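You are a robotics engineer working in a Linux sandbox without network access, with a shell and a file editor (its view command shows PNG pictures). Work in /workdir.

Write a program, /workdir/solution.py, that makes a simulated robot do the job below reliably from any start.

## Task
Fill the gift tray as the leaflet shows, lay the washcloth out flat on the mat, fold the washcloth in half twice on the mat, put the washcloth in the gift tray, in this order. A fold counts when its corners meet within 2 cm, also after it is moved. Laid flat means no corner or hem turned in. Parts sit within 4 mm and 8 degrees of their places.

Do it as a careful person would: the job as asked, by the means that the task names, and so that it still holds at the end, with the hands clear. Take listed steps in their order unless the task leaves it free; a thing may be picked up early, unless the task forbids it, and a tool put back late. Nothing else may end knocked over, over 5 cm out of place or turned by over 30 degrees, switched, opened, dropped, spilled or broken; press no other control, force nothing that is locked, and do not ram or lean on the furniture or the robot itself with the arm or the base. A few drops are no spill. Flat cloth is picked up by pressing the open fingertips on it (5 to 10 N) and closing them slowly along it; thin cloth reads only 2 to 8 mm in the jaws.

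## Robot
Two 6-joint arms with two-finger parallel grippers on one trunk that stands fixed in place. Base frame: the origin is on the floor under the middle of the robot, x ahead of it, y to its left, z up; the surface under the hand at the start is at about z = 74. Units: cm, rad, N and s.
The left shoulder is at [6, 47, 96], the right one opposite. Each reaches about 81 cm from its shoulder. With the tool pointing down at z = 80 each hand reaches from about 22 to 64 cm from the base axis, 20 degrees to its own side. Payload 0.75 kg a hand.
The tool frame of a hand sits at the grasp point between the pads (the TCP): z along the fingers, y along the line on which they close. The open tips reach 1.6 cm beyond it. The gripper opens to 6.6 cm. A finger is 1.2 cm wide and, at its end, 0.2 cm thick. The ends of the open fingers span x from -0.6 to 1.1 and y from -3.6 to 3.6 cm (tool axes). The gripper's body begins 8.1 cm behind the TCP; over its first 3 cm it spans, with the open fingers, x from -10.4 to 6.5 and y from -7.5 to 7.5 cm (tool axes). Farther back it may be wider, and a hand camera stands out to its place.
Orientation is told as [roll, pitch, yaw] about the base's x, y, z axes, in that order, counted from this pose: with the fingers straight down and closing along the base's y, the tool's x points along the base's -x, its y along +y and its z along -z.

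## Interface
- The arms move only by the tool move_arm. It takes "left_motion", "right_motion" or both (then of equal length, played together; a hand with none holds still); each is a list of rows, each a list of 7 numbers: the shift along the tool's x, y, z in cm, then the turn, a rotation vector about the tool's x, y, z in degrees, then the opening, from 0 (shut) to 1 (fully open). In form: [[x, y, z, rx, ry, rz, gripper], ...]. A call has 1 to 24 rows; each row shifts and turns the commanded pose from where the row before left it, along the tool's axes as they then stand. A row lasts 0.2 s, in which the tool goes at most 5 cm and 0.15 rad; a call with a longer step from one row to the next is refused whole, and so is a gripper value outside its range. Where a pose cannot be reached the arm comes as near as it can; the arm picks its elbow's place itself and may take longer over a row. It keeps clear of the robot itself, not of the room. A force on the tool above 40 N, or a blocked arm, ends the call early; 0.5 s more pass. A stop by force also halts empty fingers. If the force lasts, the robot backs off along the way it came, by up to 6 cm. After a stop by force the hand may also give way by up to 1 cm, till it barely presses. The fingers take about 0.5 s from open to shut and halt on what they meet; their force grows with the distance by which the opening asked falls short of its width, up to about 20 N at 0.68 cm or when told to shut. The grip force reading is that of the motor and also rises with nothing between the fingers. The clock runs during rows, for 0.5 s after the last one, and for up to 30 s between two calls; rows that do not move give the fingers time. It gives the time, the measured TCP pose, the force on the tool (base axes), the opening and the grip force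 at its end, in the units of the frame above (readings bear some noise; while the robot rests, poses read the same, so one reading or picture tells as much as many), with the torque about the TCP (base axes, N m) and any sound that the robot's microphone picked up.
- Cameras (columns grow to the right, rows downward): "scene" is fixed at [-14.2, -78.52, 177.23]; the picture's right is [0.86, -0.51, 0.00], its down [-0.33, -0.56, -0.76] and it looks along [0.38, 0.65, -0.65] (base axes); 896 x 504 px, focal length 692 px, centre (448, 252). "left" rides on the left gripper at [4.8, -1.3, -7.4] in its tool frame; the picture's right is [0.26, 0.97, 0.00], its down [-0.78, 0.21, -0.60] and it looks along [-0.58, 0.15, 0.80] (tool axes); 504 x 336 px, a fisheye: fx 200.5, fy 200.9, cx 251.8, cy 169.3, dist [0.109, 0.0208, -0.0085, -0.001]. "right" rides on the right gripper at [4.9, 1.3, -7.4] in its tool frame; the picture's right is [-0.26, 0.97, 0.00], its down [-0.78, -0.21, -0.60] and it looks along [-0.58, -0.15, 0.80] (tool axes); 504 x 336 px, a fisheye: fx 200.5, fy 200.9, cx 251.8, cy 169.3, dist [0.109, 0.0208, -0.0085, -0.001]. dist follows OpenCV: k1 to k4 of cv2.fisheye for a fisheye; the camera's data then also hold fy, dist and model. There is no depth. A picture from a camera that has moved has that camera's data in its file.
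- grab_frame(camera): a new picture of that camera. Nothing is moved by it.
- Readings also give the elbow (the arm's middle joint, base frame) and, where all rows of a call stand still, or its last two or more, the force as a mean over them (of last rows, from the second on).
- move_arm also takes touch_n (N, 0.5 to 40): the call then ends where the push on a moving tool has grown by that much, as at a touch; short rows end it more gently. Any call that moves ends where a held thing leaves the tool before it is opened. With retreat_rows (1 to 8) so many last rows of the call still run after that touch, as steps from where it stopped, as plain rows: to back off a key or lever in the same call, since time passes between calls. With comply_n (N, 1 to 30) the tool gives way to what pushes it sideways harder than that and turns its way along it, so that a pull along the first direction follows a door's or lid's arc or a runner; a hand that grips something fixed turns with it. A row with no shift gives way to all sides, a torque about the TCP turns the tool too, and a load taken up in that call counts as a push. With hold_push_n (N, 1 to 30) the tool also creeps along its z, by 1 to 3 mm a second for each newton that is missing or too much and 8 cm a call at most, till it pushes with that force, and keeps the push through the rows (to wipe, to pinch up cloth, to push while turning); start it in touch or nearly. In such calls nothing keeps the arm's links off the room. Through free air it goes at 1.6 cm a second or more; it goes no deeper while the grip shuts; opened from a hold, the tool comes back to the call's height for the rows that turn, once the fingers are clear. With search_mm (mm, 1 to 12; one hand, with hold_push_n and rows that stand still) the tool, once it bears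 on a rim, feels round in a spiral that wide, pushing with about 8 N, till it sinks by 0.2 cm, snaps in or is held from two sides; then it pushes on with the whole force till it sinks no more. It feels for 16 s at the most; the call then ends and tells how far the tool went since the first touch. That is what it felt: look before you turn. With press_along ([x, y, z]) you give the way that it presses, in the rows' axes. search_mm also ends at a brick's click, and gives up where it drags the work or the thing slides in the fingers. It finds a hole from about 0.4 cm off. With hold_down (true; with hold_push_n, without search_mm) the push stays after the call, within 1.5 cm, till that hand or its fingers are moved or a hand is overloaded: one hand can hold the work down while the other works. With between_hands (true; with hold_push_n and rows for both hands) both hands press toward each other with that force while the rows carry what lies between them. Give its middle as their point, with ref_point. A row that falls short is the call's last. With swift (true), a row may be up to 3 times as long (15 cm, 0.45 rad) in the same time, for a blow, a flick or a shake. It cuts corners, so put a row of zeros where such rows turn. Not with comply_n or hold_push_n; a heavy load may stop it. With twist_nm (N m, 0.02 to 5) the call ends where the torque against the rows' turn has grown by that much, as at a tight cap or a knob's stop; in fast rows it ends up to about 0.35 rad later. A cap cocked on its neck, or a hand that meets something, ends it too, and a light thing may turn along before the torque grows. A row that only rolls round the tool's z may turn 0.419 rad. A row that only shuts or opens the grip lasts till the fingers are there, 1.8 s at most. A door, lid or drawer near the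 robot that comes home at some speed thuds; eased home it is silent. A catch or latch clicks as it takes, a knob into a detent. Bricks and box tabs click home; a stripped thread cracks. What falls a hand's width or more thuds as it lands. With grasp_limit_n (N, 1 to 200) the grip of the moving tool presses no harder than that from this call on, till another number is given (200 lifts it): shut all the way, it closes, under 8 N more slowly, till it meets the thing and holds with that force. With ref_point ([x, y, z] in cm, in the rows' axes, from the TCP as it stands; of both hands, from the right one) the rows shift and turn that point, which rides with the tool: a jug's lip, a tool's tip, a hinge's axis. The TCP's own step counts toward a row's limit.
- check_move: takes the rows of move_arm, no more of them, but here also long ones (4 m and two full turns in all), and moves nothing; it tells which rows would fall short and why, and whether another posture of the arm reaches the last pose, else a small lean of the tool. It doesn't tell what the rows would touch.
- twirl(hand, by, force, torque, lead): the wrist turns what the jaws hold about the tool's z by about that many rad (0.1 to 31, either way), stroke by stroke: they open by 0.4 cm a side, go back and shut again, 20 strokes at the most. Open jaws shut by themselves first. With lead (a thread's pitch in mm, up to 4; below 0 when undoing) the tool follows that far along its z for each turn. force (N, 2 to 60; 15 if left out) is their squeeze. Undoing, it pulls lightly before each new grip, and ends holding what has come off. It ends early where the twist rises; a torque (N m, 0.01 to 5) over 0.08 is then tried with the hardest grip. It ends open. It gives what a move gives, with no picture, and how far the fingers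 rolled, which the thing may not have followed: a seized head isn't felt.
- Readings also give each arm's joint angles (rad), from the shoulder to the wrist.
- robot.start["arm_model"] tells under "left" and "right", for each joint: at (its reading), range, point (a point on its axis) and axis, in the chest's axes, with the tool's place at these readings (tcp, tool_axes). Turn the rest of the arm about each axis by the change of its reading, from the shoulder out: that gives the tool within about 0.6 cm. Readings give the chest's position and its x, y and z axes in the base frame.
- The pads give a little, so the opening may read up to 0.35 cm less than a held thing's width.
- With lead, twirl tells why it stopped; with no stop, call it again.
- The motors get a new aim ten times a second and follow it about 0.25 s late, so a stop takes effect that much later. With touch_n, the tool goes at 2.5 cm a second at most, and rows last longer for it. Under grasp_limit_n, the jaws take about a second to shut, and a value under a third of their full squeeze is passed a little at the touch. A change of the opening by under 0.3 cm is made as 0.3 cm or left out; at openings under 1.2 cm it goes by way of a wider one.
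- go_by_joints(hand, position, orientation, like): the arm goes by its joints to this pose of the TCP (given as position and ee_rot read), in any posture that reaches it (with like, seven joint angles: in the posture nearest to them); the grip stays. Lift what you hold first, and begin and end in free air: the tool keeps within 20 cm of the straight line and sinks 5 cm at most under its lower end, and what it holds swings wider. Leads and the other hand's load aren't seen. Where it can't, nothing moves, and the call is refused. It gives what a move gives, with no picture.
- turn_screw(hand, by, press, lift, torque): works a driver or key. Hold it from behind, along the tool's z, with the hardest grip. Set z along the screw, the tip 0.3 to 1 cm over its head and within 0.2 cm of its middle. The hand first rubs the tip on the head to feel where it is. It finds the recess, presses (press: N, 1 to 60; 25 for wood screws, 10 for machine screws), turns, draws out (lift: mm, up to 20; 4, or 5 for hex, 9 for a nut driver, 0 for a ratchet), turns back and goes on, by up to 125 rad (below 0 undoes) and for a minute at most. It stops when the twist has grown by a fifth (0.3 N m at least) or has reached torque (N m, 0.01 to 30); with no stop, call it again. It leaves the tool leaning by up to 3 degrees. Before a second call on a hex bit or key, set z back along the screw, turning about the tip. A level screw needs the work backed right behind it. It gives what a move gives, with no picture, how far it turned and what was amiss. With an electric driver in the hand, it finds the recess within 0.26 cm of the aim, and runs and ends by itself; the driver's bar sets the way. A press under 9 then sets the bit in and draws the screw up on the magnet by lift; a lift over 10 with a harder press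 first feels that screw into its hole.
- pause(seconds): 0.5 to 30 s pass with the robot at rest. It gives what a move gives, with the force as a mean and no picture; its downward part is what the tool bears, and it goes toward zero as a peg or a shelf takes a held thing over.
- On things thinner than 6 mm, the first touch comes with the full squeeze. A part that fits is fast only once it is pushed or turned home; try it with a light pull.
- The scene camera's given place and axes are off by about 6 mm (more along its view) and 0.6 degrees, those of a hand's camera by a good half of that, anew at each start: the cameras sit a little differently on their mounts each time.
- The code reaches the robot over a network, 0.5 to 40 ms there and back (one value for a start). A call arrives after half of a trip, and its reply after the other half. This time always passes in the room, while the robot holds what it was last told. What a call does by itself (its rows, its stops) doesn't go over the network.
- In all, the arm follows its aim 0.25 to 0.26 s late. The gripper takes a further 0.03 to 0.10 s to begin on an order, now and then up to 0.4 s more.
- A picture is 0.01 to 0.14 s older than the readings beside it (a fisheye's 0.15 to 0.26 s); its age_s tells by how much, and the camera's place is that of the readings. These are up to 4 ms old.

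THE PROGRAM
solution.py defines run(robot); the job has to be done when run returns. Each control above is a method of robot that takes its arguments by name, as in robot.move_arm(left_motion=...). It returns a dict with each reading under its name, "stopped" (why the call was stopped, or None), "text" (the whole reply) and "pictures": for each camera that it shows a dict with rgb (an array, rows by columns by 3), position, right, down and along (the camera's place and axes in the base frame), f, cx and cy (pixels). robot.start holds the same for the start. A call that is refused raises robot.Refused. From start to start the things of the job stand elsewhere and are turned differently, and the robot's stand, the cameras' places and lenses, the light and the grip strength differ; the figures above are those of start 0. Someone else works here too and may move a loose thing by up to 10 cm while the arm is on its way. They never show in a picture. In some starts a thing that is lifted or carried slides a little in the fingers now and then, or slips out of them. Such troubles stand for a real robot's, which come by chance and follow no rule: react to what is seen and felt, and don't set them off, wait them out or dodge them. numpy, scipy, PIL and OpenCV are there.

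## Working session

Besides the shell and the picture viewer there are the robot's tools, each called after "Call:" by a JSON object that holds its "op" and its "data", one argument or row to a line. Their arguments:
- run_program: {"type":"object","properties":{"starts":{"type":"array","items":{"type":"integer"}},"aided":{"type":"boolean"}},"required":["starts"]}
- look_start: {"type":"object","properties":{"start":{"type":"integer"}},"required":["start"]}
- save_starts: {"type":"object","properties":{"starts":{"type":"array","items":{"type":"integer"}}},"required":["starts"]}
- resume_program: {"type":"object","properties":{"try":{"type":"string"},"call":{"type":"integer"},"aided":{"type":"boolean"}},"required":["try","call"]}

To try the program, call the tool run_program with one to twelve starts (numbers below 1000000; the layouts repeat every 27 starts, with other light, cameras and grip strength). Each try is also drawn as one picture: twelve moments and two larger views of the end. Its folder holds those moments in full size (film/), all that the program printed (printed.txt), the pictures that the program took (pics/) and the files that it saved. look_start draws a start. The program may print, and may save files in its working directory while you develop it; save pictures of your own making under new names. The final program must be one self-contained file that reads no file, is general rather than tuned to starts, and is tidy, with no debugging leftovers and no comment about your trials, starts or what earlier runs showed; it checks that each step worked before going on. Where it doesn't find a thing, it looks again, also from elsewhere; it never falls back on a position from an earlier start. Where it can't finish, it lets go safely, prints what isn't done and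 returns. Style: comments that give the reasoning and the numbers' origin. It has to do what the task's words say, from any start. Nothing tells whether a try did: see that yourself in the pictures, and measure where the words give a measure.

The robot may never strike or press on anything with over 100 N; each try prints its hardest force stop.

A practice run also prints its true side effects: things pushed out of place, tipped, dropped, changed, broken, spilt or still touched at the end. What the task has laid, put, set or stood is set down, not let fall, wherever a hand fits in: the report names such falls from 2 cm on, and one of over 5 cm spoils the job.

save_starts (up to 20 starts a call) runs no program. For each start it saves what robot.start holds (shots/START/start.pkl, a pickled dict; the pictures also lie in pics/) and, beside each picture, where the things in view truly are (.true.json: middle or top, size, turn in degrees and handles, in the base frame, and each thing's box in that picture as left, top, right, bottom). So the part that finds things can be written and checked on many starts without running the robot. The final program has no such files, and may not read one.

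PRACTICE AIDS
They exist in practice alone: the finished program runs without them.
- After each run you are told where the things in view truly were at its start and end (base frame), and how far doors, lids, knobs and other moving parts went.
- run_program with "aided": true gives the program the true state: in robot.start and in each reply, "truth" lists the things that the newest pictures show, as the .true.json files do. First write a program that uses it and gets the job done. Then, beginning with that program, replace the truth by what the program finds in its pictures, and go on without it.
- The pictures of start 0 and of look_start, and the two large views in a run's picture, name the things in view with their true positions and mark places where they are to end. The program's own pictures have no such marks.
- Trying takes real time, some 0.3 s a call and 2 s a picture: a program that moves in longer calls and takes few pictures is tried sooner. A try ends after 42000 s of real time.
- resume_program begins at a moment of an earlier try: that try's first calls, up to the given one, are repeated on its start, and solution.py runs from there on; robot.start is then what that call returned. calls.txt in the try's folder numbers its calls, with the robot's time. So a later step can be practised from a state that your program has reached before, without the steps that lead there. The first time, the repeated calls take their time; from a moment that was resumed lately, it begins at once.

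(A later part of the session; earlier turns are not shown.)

```bash
cd /workdir && ls && ls dev src && wc -l src/*.py
```

```text
dev
pics
runs
shots
solution.py
src
start0
dev:
build.sh
cal1.py
cal2.pkl
cal2.py
cal3.py
cl.sh
col.pkl
col.py
e10.py
e2.py
e3.py
e4.py
e5.py
e6.py
e7.py
e8.py
e9.py
explib.py
fing.py
geo.py
jt.py
lay.py
lay2.py
log.py
m0.png
m12.png
m18.png
m24.png
m6.png
meas.py
mkres.py
mock.py
mont.py
mv.py
ov.py
pk.txt
r1.py
r2.py
rd.py
res.py
s.py
sheet.py
show.py
state.py
sw.py
t_ask.py
t_balm.py
t_cal.py
t_call.py
t_carry.py
t_f2.py
t_film.py
t_find.py
t_flat.py
t_mat.py
t_mock10.py
t_mock5.py
t_mock7.py
t_mock8.py
t_mock9.py
t_mockr.py
t_out.py
t_pk.py
t_plan.py
t_refit.py
t_stock.py
truth.py
tt.py
v.png
v1.png
xc.py

src:
a_core.py
b_view.py
c_shapes.py
d_things.py
e_bench.py
f_tray.py
g_outline.py
h_spread.py
i_fold.py
   441 src/a_core.py
   338 src/b_view.py
    97 src/c_shapes.py
   184 src/d_things.py
   493 src/e_bench.py
   310 src/f_tray.py
   110 src/g_outline.py
   324 src/h_spread.py
   208 src/i_fold.py
  2505 total
```

```bash
cd /workdir && cat src/i_fold.py
```

```text
# ---------------------------------------------------------------------------
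# Folding the cloth and putting it into the tray
# ---------------------------------------------------------------------------

AHEAD = np.array([1.0, 0.0, 0.0])


def middles_of(corners):
    return (corners + np.roll(corners, 1, axis=0)) / 2


class Folder(Spreader):
    """A fold is made by pinching the cloth on the fold's line and lifting it, so that
    both halves hang down equally long, and laying it down trailing."""

    def __init__(self, robot):
        super().__init__(robot)
        self.cloth_at, self.held, self.misses = None, [], 0
        self.chance = np.random.default_rng(0)

    def easiest_pinch(self, arm, point, closing, opening=PINCH):
        """Of the two yaws that close along a direction, the one with the more upright pose."""
        azimuth = arm.azimuth(point)
        yaws = sorted((azimuth + wrap(bearing(closing) + turn - azimuth) for turn in (90, -90)), key=lambda yaw: abs(yaw - azimuth))
        found = [(self.pinch_pose(arm, point, yaw, opening), yaw) for yaw in yaws]
        return min(((M, yaw) for M, yaw in found if M is not None), key=lambda pair: lean_of(pair[0]), default=None)

    def still_there(self, view, corners):
        """Whether a picture shows the cloth's edges within 0.8 cm of a figure's sides."""
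        x, y, z, dx, dy, _ = polyline(corners, 1.0).T
        points, outward = np.c_[x, y, z], 0.8 * np.c_[dy, -dx, 0 * z]
        shown = (view.at(view.clear, points + outward) > 0.99) & (view.at(view.clear, points - outward) > 0.99)
        right = view.at(view.mask("cloth"), points - outward) - view.at(view.mask("cloth"), points + outward) > 0.5
        say("still there", shown.sum(), right[shown].mean() if shown.any() else None)
        return shown.any() and right[shown].mean() > 0.6

    def pinch_on(self, targets, corners, opening=PINCH, depth=PRESS):
        self.go({arm: [self.above(arm, M)] for arm, M in targets.items()}, openings={arm: opening for arm in targets})
        if not self.still_there(self.look(next(iter(targets))), corners):
            raise Lost("the washcloth is no longer where it was")
        return self.press_and_close(targets, depth)

    def side_pinches(self, corners):
        """Poses and yaws for pinching both side hems in their middles, or None. The half that
        comes to lie on top has the shorter way, so they are 0.8 cm nearer to it."""
        middles, plan = middles_of(corners), {}
        for arm in self.arms:
            k = np.argmax(arm.side * middles[:, 1])
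            inward = unit(middles[k - 2] - middles[k])
            point = np.r_[(middles[k] + 1.5 * inward - 0.8 * AHEAD)[:2], MAT_TOP + CLOTH_LAYER]
            plan[arm] = self.easiest_pinch(arm, point, np.cross(inward, UP))
        return plan if all(plan.values()) else None

    def take_sides(self, corners):
        """Pinches both side hems; returns the middle, span, swing and yaws of the hold."""
        plan = self.side_pinches(corners)
        self.pinch_on({arm: M for arm, (M, _) in plan.items()}, corners)
        if min(arm.width for arm in self.arms) < CLOTH_LAYER:
            raise Lost("a hand missed the washcloth")
        left, right = (tips_of(M) for M, _ in plan.values())
        return (left + right) / 2, norm(left - right), wrap(bearing(left - right) - 90), {arm: yaw for arm, (_, yaw) in plan.items()}

    def slide(self, corners):
        """Slides the flat cloth to its place; it is stiff enough to be pushed."""
        middle, span, swing, yaws = self.take_sides(corners)
        self.cloth_at, self.held = self.cloth_centre(), []
        start = self.abreast(middle + 0.7 * UP, span, swing, yaws)
        end = self.abreast(self.cloth_at + 0.9 * UP, span, 0, {arm: yaw - swing for arm, yaw in yaws.items()})
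        self.go({arm: start[arm] + end[arm] for arm in self.arms}, 5, free=False)
        self.release(self.arms)

    def spread(self):
        """Returns the corners of the cloth, once it lies flat on the mat."""
        best, stalled, slides = 0.0, 0, 0
        for _ in range(30):
            outline = self.find_cloth()
            corners = outline.box()[0]
            flat = self.lies_flat(outline) and self.side_pinches(corners)
            if flat and self.on_mat(corners):
                return corners
            best, stalled = (outline.area, 0) if outline.area > best + 30 else (best, stalled + 1)
            try:
                slides = slides + 1 if flat and slides < 2 else 0
                if slides:
                    self.slide(corners)
                else:
                    self.lay_again(outline, stalled > 3 and best < 780)
                    self.misses = 0
                    if stalled > 3:
                        best, stalled = 0.0, 0
            except Lost as reason:
                say("LOST", reason)
                self.put_down()
        raise Trouble("the washcloth could not be laid out flat")

    def fold_once(self, corners):
        middle, span, swing, yaws = self.take_sides(corners)
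        length = CLOTH_SIDE / 2 - PINCH / 2
        lifts = [self.abreast(middle + height * UP, span, swing, yaws) for height in (3, length + 3)]
        self.go({arm: lifts[0][arm] + lifts[1][arm] for arm in self.arms}, 12, free=False)
        say("lifted", self.left.width, self.right.width)
        # The strip ends as near as the mat allows, where one hand reaches its middle from above.
        end = np.array([max(43.5, self.mat[0, 3] - 3), *self.cloth_centre()[1:]])
        holds = {arm: (arm.side * span / 2 * heading(90), yaws[arm] - swing) for arm in self.arms}
        self.cloth_at = end - 6 * AHEAD
        self.go(self.lay_paths(holds, end, AHEAD, length, 7), 12, free=False)
        self.release(self.arms, AHEAD)

    # ---- the second fold

    @staticmethod
    def strain(arm, point):
        """By how many cm a point is too far for a hand that points straight down, or too near."""
        distance = norm((point - arm.shoulder)[:2])
        return max(0.0, distance - 56, 30 - distance) + 3 * max(0.0, 28 - point[0])

    def sweep_path(self, arm, end, way, yaw, length, drag=20, tilts=(0, 0, 0, 0)):
        steps = ((-length - drag, length + 2.5), (2.5 - length - drag / 4, length - 2.0), (-3, 3.2), (0, 1.0))
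        return [arm.leaning(arm.hand(end + along * way + height * UP, yaw, tilt, bearing(-way), TIPS), TIPS)
                for (along, height), tilt in zip(steps, tilts)]

    def second_folds(self, corners, opening, aside):
        """Ways to drape the strip, easiest first."""
        middles = middles_of(corners)
        k = np.argmin(middles[:, 1])
        along, points, length = unit(middles[k] - middles[k - 2]), self.obstacles()[::3], CLOTH_SIDE / 2 - opening / 2
        choices = []
        for arm, side in itertools.product(self.arms, (1, -1)):
            # The half that leads comes to lie below and has the longer way.
            point = np.r_[(corners.mean(0) - 0.45 * side * along + aside * AHEAD)[:2], MAT_TOP + 2 * CLOTH_LAYER]
            plan = self.easiest_pinch(arm, point, along, opening)
            for turn, x, y in itertools.product(range(-180, 180, 30), (-7, -3.5, 0, 3.5, 7), (-7, -3.5, 0, 3.5, 7)) if plan else ():
                way = spin(turn) @ (side * along)
                centre, outward = self.mat[:3, 3] + (x, y, 0), unit(-way - side * np.cross(UP, way))
                end, corner = centre + 6.5 * way + 0.4 * UP, centre + 9 * outward
                cost = (self.strain(arm, end - (length + 20) * way) / 2 + self.strain(arm, end) + self.strain(self.right, corner)
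                        + lean_of(plan[0]) / 2 + abs(turn) / 90 + norm((x, y)) / 5)
                choices.append((cost, len(choices), arm, plan, plan[1] + turn, end, way, corner, outward))
        for _, _, arm, plan, yaw, end, way, corner, outward in sorted(choices)[:150]:
            lane = apply(inv(upright(*end, bearing(way))), points)
            if (not inside(lane, [box_solid((-length - 24, -10, -9), (3, 10, 20))]).any()
                    and self.feasible({arm: self.sweep_path(arm, end, way, yaw, length)})
                    and self.corner_pinch(corner, outward)):
                return arm, plan, yaw, end, way, corner
        raise Lost("the middle of the folded washcloth is out of reach")

    def fold_again(self, corners, opening=5.0, aside=0.0, depth=1.0):
        """Returns about where the cloth's four corners now lie."""
        arm, (M, first_yaw), yaw, end, way, corner = self.second_folds(corners, opening, aside)
        self.make_way(self.other(arm), pose((0, -arm.side * 30, 0)))
        self.pinch_on({arm: M}, corners, opening, depth)
        if arm.width < 2.5 * CLOTH_LAYER:
            raise Lost("the pinch did not take both layers")
        length = CLOTH_SIDE / 2 - opening / 2
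        self.go({arm: [self.carrying(arm, tips_of(M) + height * UP, first_yaw) for height in (3, length + 3)]}, 12)
        self.cloth_at = end - 6.5 * way
        self.sweep_down(arm, end + aside * AHEAD * 0, way, yaw, length)
        self.release([arm], way)
        return corner

    def sweep_down(self, arm, end, way, yaw, length):
        self.go({arm: self.sweep_path(arm, end, way, yaw, length)}, 12)

    # ---- the corner where the four layers end

    def corner_pinch(self, point, outward):
        return self.easiest_pinch(self.right, point, np.cross(UP, outward), FULL_OPEN)

    def open_corner(self, near):
        corners = self.find_cloth().box()[0]
        k = np.argmin(norm(corners - near))
        return corners[k], unit(corners[k] - corners[k - 2])

    def see_corner(self, corner, outward, floor):
        arm = self.right
        plan = self.corner_pinch(np.r_[(corner - 1.5 * outward)[:2], floor], outward)
        if plan is None:
            raise Lost("the washcloth's corner is out of reach")
        self.make_way(self.left, plan[0])
        self.go({arm: [self.above(arm, plan[0])]}, openings={arm: FULL_OPEN})
        outline = Outline([self.look(arm)], (corner[:2] - 9, corner[:2] + 9), floor + 0.8)
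        if outline.area < 30:
            raise Lost("the washcloth is no longer where it was")
        return outline

    def clamp(self, outline, outward, floor, chord=5.9, height=-0.3, opening=0.0):
        arm = self.right
        middle, depth = outline.chord(outward, chord)
        plan = self.corner_pinch(np.r_[(middle + 0.8 * outward)[:2], floor], outward)
        if plan is None:
            raise Lost("the washcloth's corner is out of reach")
        M, yaw = plan
        self.go({arm: [raised(M, 3.2)]}, 15)
        self.go({arm: [raised(M, 2.4)]}, 5)
        self.go({arm: [raised(M, height)]}, 4, free=False)
        say("clamp", chord, "depth", round(depth, 2), "off", tips_of(arm.tool) - tips_of(M), "F", arm.force, "lean", round(lean_of(M)))
        self.before_closing(tips_of(M), outward)
        self.grip(arm, opening)
        return tips_of(M), yaw, depth

    def before_closing(self, point, outward):
        pass

    def carry_path(self, point, outward, yaw, length, drag):
        steps = ((-length - drag, length + 3.5), (1 - length - drag / 2, length - 1), (-length / 3, length / 2), (-1.0, 2.5), (0, 0.3))
        return [self.carrying(self.right, point + along * outward + height * UP, yaw) for along, height in steps]
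```

```bash
cd /workdir && cat dev/e10.py && cat dev/t_mock10.py && cat dev/build.sh && cat dev/xc.py dev/log.py
```

```text
# ---- sweep and corner-squaring experiments ----
RIGID = {3, 5}
LIMIT = 560
# opening, aside, depth of the fold-2 pinch; kind of squaring
PLAN = {1: ((5, 0, 1.0), 'full'), 2: ((5, -2.5, 1.0), 'full'), 10: ((4, -4.5, 1.2), 'full'), 11: ((6.4, 0, 1.0), 'part'), 13: ((5, 0, 1.0), 'part'),
        19: ((6.4, -2.5, 1.2), 'full'), 4: ((5, 0, 1.4), 'full'), 3: ((5, 0, 1.0), 'full'), 5: ((5, -1.5, 1.0), 'part')}
SWEEPS = [(20, (0, 0, 0, 0), 12), (20, (-20, -20, -5, 0), 12), (20, (0, 0, 30, 35), 12), (12, (0, 0, 0, 0), 24)]
class TimeUp(Exception): pass
def cloth_truth():
    w = LOG.truth['washcloth']; return apply(G, w['own_corners']), w['lies_open']
def report(tag, **k):
    C, o = cloth_truth(); LOG.note('state', name=tag, C=C, open=o, B=apply(G, LOG.truth['washcloth']['corners']), **k); return C
def gaps(C): return np.sort(cdist(C[:, :2], C[:, :2])[np.triu_indices(4, 1)]).round(2)
_see = Spreader.see_cloth
def see_cloth(self):
    if LOG.time > LIMIT and not self.late: raise TimeUp()
    n = LOG.n; o = _see(self); LOG.note('outline', first=n, points=o.points, real=o.real, truth=cloth_truth()); report('seen'); return o
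Spreader.see_cloth = see_cloth
Folder.late = False
Folder.before_closing = lambda self, point, out: report('down', point=point, out=out)
def sweep_down(self, arm, end, way, yaw, length):
    order = [SWEEPS[(k + self.round) % 4] for k in range(4)]; results = []
    for k in range(5):
        var = order[k] if k < 4 else min(results)[1]
        if k == 4 and min(results)[0] > results[-1][0] - 0.4: break
        path = self.sweep_path(arm, end + 0.3 * UP * (var[1][3] > 0), way, yaw, length, var[0], var[1])
        if not arm.can(*path): results.append((99, var)); continue
        if tips_of(arm.tool)[2] < MAT_TOP + 6: self.go({arm: [self.carrying(arm, end - back * way + h * UP, yaw) for back, h in ((3, 5), (length, length + 3))]}, 20)
        self.go({arm: path[:1]}, 22); report('hang', tip=tips_of(arm.tool), way=way, w=arm.width)
        self.go({arm: path[1:]}, var[2]); C = report('swept', tip=tips_of(arm.tool), way=way, var=var, w=arm.width, leans=[round(lean_of(M)) for M in path]); results.append((gaps(C)[-1], var))
    if lean_of(path[-1]) > 20: self.grip(arm, 2.6); self.go({arm: [backed(arm.tool, 3)]}, 10)
Folder.sweep_down = sweep_down
def unfold(p, corner, out):
    tip = Tip(0, corner, out, (90, 90))
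    p.inside_tip = lambda tip, inset: Spreader.inside_tip(p, tip, inset + 0.7) + 1.2 * UP
    try:
        for arm in (p.right, p.left):
            options = p.pinches(arm, tip)
            if options: say('UNFOLD'); p.lay_from_one(arm, options[0]); break
    finally: del p.inside_tip
def corner_ops(p, near, kind, tray):
    arm = p.right; corner, out = p.open_corner(near); floor = MAT_TOP; report('fold2', out=out)
    ops = ['wide', kind, 'full', 'carry', kind, 'deep', 'full', 'carry'] if p.round % 2 else ['wide', kind, 'full', 'deep', kind, 'carry', 'full', 'mid']
    for op in ops:
        o = p.see_corner(corner, out, floor); middle, depth = o.chord(out, 5.9); corner = middle + depth * out
        C = report('look', out=out, depth=depth, depth3=o.chord(out, 3.0)[1], points=o.points)
        if gaps(C)[-1] > 7: break
        if op == 'wide' and depth > 1.7: continue
        chord, height = {'wide': (7.4, 0.0), 'deep': (11, 0.4), 'mid': (8, 0.2)}.get(op, (5.9, -0.3))
        point, yaw, _ = p.clamp(o, out, floor, chord, height, 2.4 if op == 'part' else 0); report('shut', out=out, op=op, w=arm.width, point=point)
        if op in ('carry', 'deep', 'mid'):
            inside_ = (corner - point) @ out; length = 21.5 - inside_
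            lift = p.carry_path(point, out, yaw, length, -1)[::-1][1:]; choices = []
            if tray and floor == MAT_TOP:
                T = p.things[TRAY].pose
                for s in (1, -1):
                    way = T[:3, :3] @ unit(np.array([s, -1.0, 0])); end = apply(T, CLOTH_PLACE) + (10.9 - 1.2 - inside_) * way
                    path = p.carry_path(end, way, yaw + bearing(way) - bearing(out), length, 1.5); path.insert(0, arm.leaning(raised(path[0], 5), TIPS))
                    if p.feasible({arm: path}) and p.corner_pinch(end, way): choices.append((lean_of(path[-1]) + lean_of(path[0]) / 3 + abs(arm.solve(path[-1])[5]), s, path, end, way))
                if not choices: raise Lost('no tray lay')
                _, _, path, end, way = min(choices); lift.append(arm.leaning(raised(lift[-1], 5), TIPS)); floor = end[2]
            else:
                end, way = point, out; path = p.carry_path(end, way, yaw, length, 1.5 if floor > MAT_TOP else 3)
            p.go({arm: lift}, 14); report('hanging', out=out, w=arm.width, point=tips_of(arm.tool)); LOG.grab_frame(camera='scene')
            p.go({arm: path}, 12); out = way; corner = end + inside_ * way; report('laid', out=out, w=arm.width, point=tips_of(arm.tool))
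        p.grip(arm, FULL_OPEN); p.go({arm: [raised(arm.tool, 3)]}, 10); report('open', out=out, op=op)
    o = p.see_corner(corner, out, floor); report('look', out=out, depth=o.chord(out, 5.9)[1], depth3=o.chord(out, 3.0)[1], points=o.points)
    p.cloth_at = corner - 10 * out; p.find_cloth()
    return corner, out, floor
def cloth_main(p, lay):
    fold, kind = PLAN[lay]; p.round = lay
    while True:
        p.late = False; corners = p.spread(); report('FLAT'); p.round += 1; p.late = True
        try:
            p.fold_once(corners)
            o = p.find_cloth(); corners, stray = o.box(); C = report('fold1', corners=corners, stray=stray, points=o.points)
            if gaps(C)[1] > 4: continue
            for more in (0, 0.6, 1.0):
                try:
                    say('TEST fold2', fold, more); near = p.fold_again(corners, fold[0], fold[1], fold[2] + more); break
                except Lost as e:
                    say('LOST', e); p.put_down(); corners, stray = p.find_cloth().box()
            else: continue
            corner, out, floor = corner_ops(p, near, kind, lay in RIGID)
            if floor > MAT_TOP or LOG.time > LIMIT - 100: return
            unfold(p, corner, out)
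        except Lost as e:
            say('LOST', e); p.put_down()
def main(robot):
    global G, LIMIT
    p = Folder(robot); p.mat, views = calibrate(p); lay = layout()
    LOG.note('cal', mat=p.mat, errors={a.name: a.errors for a in p.arms}, mounts={a.name: a.mounts for a in p.arms})
    G = p.mat @ inv(upright(*LOG.truth['mat']['top'], 0))
    p.take_stock(views); audit(p, 'stock')
    if lay in RIGID:
        p.fill_tray(); audit(p, 'end'); LIMIT += 0.45 * LOG.time
    else: p.persist(p.things[TRAY], p.clear_mat)
    p.cloth_at = p.cloth_points.mean(0); p.cloth_points = np.zeros((0, 3))
    try: cloth_main(p, lay)
    except TimeUp: pass
run = logged(main)
"""Kinematic mock of the cloth loop: reach problems and exceptions."""
import sys,os,time; sys.path.insert(0,'/workdir/dev'); sys.path.insert(0,'/workdir'); os.chdir('/tmp')
import solution as S, numpy as np, traceback, cv2
from mock import Mock
Real=S.Outline
class Fake(Real):
    def __init__(s,poly):
        P=np.c_[poly,np.full(len(poly),74.45)]; P=np.r_[P,P[:1]]; L=np.r_[0,np.cumsum(S.norm(np.diff(P,axis=0)))]; m=np.arange(0,L[-1],S.CELL)
        s.points=S.gaussian_filter1d(np.array([np.interp(m,L,a) for a in P.T]).T,1.2,axis=0,mode='wrap'); s.real=np.ones(len(m),bool); s.middle=s.points.mean(0); s.area=cv2.contourArea(np.float32(poly))
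def rect(c,a,b,yaw=0): return S.apply(S.upright(c[0],c[1],74.45,yaw),S.rectangle(0,0,a,b,0))
_rep=S.report
for n in [int(a) for a in sys.argv[1:]] or list(S.PLAN):
    S.PLAN.setdefault(n,S.PLAN[3]); 
    if os.environ.get('TRAY'): S.RIGID.add(n)
    m=Mock(S,n); S.LOG=S.Logged(m); S.G=np.eye(4); p=S.Folder(S.LOG); p.mat=S.upright(*S.LOG.truth['mat']['top'],0); S.LIMIT=260
    for a in p.arms: a.lag={1:np.zeros(6),-1:np.zeros(6)}; a.lose_aim()
    T=p.things; T[S.TRAY].settle(S.tpose('tray'),None); 'card rest' in S.LOG.truth and T[S.REST].settle(S.tpose('card rest'),None)
    sh=p.tray_shift(); T[S.TRAY].settle(S.shifted(T[S.TRAY].pose,sh),None); T[S.INSERT].settle(T[S.TRAY].pose@S.BAY,T[S.TRAY])
    for g in S.GIFTS+(S.CARD,): T[g].settle(T[S.INSERT].pose@S.SEATS[g],T[S.INSERT])
    m.held={'left':1.0,'right':1.0}; ev=[f'mat {p.mat[0,3]:.0f},{p.mat[1,3]:.0f}']; t0=time.process_time()
    def look(a): a.view=S.View(m.start['pictures'][a.name],a.tool@a.mount(),a); a.view.balance(np.array([150.,180,150])); return a.view
    p.look=look; p.still_there=lambda *a:True
    st=dict(size=(29.7,29.7,9),at=None)
    def poly():
        a,b,y=st['size']; return rect(p.cloth_at if st['at'] is None else st['at'],a,b,y)
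    S.Outline=lambda *a,**k: Fake(poly()[:,:2])
    S.cloth_truth=lambda:(np.random.randn(4,3)*0.5,1.0)
    S.LOG.truth.setdefault('washcloth',{}).setdefault('corners',[[0,0,0]]*4); m.tr[:]=[a for a in m.tr if a['name']!='washcloth']
    def report(tag,**k):
        if tag=='swept': st['size']=(15.3,15.3,S.bearing(k['way'])); ev.append(f"{k['leans']}")
        if tag=='laid': st['size']=(15.3,15.3,S.bearing(k['out'])+45); st['at']=k['point']-st['inside']*k['out']; ev.append(f"laid{k['point'][:2].round()}{S.lean_of(p.right.tool):.0f}")
        if tag=='shut': st['inside']=(k['point']-poly().mean(0))@k['out']
        if tag=='fold2': ev.append(f"out{S.bearing(k['out']):.0f}")
        return _rep(tag,**k)
    S.report=report
    sp=p.span; p.span=lambda:min(sp(),26.6); mb=p.move_both
    def move_both(paths,*a,**k):
        for arm,path in paths.items():
            for M in path:
                if p.clashes(M,S.hand_solids(3,0.2),p.obstacles()): ev.append(f'CLASH{arm.name[0]}{M[:3,3].round()}')
                if S.apply(M,S.HAND_CORNERS[S.HAND_CORNERS[:,2]<-2])[:,2].min()<74.8: ev.append('LOW')
        r=mb(paths,*a,**k)
        if p.hands_meet({}) and abs(p.left.tool[2,3]-p.right.tool[2,3])<15: ev.append('MEET')
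        return r
    p.move_both=move_both
    def after(name,size):
        f=getattr(p,name)
        def g(*a,**k):
            st['at']=None; r=f(*a,**k); st['size']=size or st['size']; ev.append(f'{name}{p.cloth_at[:2].round()}'); return r
        setattr(p,name,g)
    after('slide',(29.7,29.7,1)); after('fold_once',(15.3,29.7,1)); after('fold_again',None); after('lay_from_one',(14,33,60)); after('lay_from_two',(29.7,29.7,8))
    p.cloth_at=p.cloth_centre()+(2.5,0,0)
    try: S.cloth_main(p,n)
    except S.TimeUp: pass
    except Exception: ev.append(traceback.format_exc()[-700:])
    print(n,' '.join(ev),'t',round(m.t),'cpu',round(time.process_time()-t0),[e[1]['text'] for e in S.LOG.log if e[0]=='note' and e[1].get('text','')[:4] in('LOST',)],flush=True)
#!/bin/bash
cd /workdir; cat src/[a-y]_*.py dev/log.py dev/xc.py "$@" > solution.py; python3 -c "import ast;ast.parse(open('solution.py').read())" && python3 -m pyflakes solution.py 2>/dev/null | head
# ---- shared aided helpers ----
LAYOUT = {(37.8,-21.3):0,(40.0,-38.2):1,(42.8,-43.3):2,(38.8,-28.6):3,(55.7,-30.6):4,(45.0,-24.3):5,(36.4,-34.5):6,(44.0,-43.5):7,(47.2,-35.2):8,(44.5,-37.8):9,(44.6,-36.6):10,(34.9,-35.0):11,(55.2,-41.1):12,(52.0,-37.7):13,(40.7,-28.6):14,(43.8,-26.4):15,(46.8,-44.6):16,(45.4,-29.7):17,(37.3,-45.2):18,(37.4,-45.6):19,(45.6,-44.9):20,(45.2,-51.8):21,(45.4,-45.3):22,(44.0,-23.1):23,(54.1,-34.1):24,(39.1,-32.8):25,(44.0,-46.5):26}
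def layout():
    c = LOG.truth['gift tray']['centre'][:2]
    return LAYOUT[min(LAYOUT, key=lambda k: norm(np.array(k) - c))]
def near(yaw, to, period=180): return to + wrap(yaw - to, period)
def viewing(arm, point, distance, yaw, tilt=0.0, ahead=8.0):
    point = np.array(point, float)
    for t in range(int(tilt), 80, 3):
        M = arm.hand(point, yaw, t)
        d = M[:3, :3] @ np.array([-np.sin(np.radians(ahead)), 0, np.cos(np.radians(ahead))])
        M[:3, 3] = point - distance * d - M[:3, :3] @ arm.mount()[:3, 3]
        if arm.solve(M) is not None: return M
    raise Trouble('no view')
def start_aided(robot):
    global G, MAT
    b = Body(robot); MAT, views = calibrate(b)
    LOG.note('cal', mat=MAT, errors={a.name: a.errors for a in b.arms}, mounts={a.name: a.mounts for a in b.arms})
    G = MAT @ inv(upright(*LOG.truth['mat']['top'], 0))
    return b
def scene(b, tag, show=True):
    if b.moved: b.pause()
    b.robot.grab_frame(camera='scene'); w = LOG.truth['washcloth']; LOG.note('scene', name=tag)
    C = apply(G, w['own_corners'])
    if show: say(tag, (C - MAT[:3, 3]).round(1).tolist(), w['lies_open'])
    return C
TN={'tray':'gift tray','insert':'wooden insert','candle':'lavender candle','bottle':'bath salts bottle','lip balm':'lip balm','soap':'honey soap','card':'gift card','card rest':'card rest'}
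def tpose(name):
    a = LOG.truth[TN[name]]; return G @ upright(*a['centre'], a['yaw']) @ pose((0, 0, -a['size'][2] / 2))
def audit(p, tag):
    o = []
    for t in p.known():
        if TN[t.name] in LOG.truth:
            e = to_six(inv(tpose(t.name)) @ t.pose); o.append(f'{t.name[:6]} {e[0]:.2f},{e[1]:.2f},{e[2]:.2f},{np.degrees(e[5]):.0f}d')
    say('audit', tag, ' | '.join(o))
_refit = Bench.refit
def refit(self, thing, view, *a):
    ok = _refit(self, thing, view, *a)
    if TN[thing.name] in LOG.truth and LOG.truth[TN[thing.name]].get('tilt', 0) < 3:
        e = to_six(inv(tpose(thing.name)) @ thing.pose); say('   vs truth', e[:3], round(np.degrees(e[5]), 1))
    return ok
Bench.refit = refit


# ---- development only: logging wrapper ----
import pickle, traceback, time
np.set_printoptions(precision=2, suppress=True, linewidth=200)
class Logged:
    def __init__(s, robot):
        s.r = robot; s.start = robot.start; s.Refused = robot.Refused; s.log = [('start', {}, robot.start)]
        s.truth = {a['name'] + ('_goal' if 'top' in a and a['name'] == 'gift tray' else ''): a for a in robot.start.get('truth') or []}
        s.time = 0; s.n = 0
    def __getattr__(s, name):
        f = getattr(s.r, name)
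        def g(**k):
            r = f(**k); s.n += 1; s.log.append((name, k, r)); s.time = r.get('time', s.time)
            for a in r.get('truth') or []:
                s.truth[a['name'] + ('_goal' if 'top' in a and a['name'] == 'gift tray' else '')] = a
            if r.get('stopped'): s.note('say', text='STOP ' + str(r['stopped']))
            if 'out of reach' in r['text']: s.note('say', text='SHORT ' + str([l for l in r['text'].split(chr(10)) if 'out of reach' in l]))
            return r
        return g
    def note(s, tag, **k): s.log.append(('note', dict(tag=tag, n=s.n, time=s.time, **k), {}))
    def save(s): pickle.dump(s.log, open('log.pkl', 'wb'))
LOG = None
_look = Body.look
def _logged_look(self, arm):
    v = _look(self, arm)
    LOG.note('view', arm=arm.name, q=v.q, errors=arm.errors.copy(), mounts=list(arm.mounts), width=arm.width, camera=v.camera, tool=v.tool, colour=self.table_colour[arm.name])
    return v
Body.look = _logged_look
def say(*a): LOG.note('say', text=' '.join(map(str, a)))
def logged(main):
    def run(robot):
        global LOG
        LOG = Logged(robot); t0 = time.time()
        try: main(LOG)
        except Exception as e: LOG.note('say', text=traceback.format_exc()); print('EXC', repr(e))
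        finally:
            LOG.save(); print('sim', LOG.time, 'real', round(time.time() - t0), 'cpu', round(time.process_time()))
    return run
def TP(name):
    a = LOG.truth[name]; return upright(*a['centre'], a.get('yaw', 0))
```

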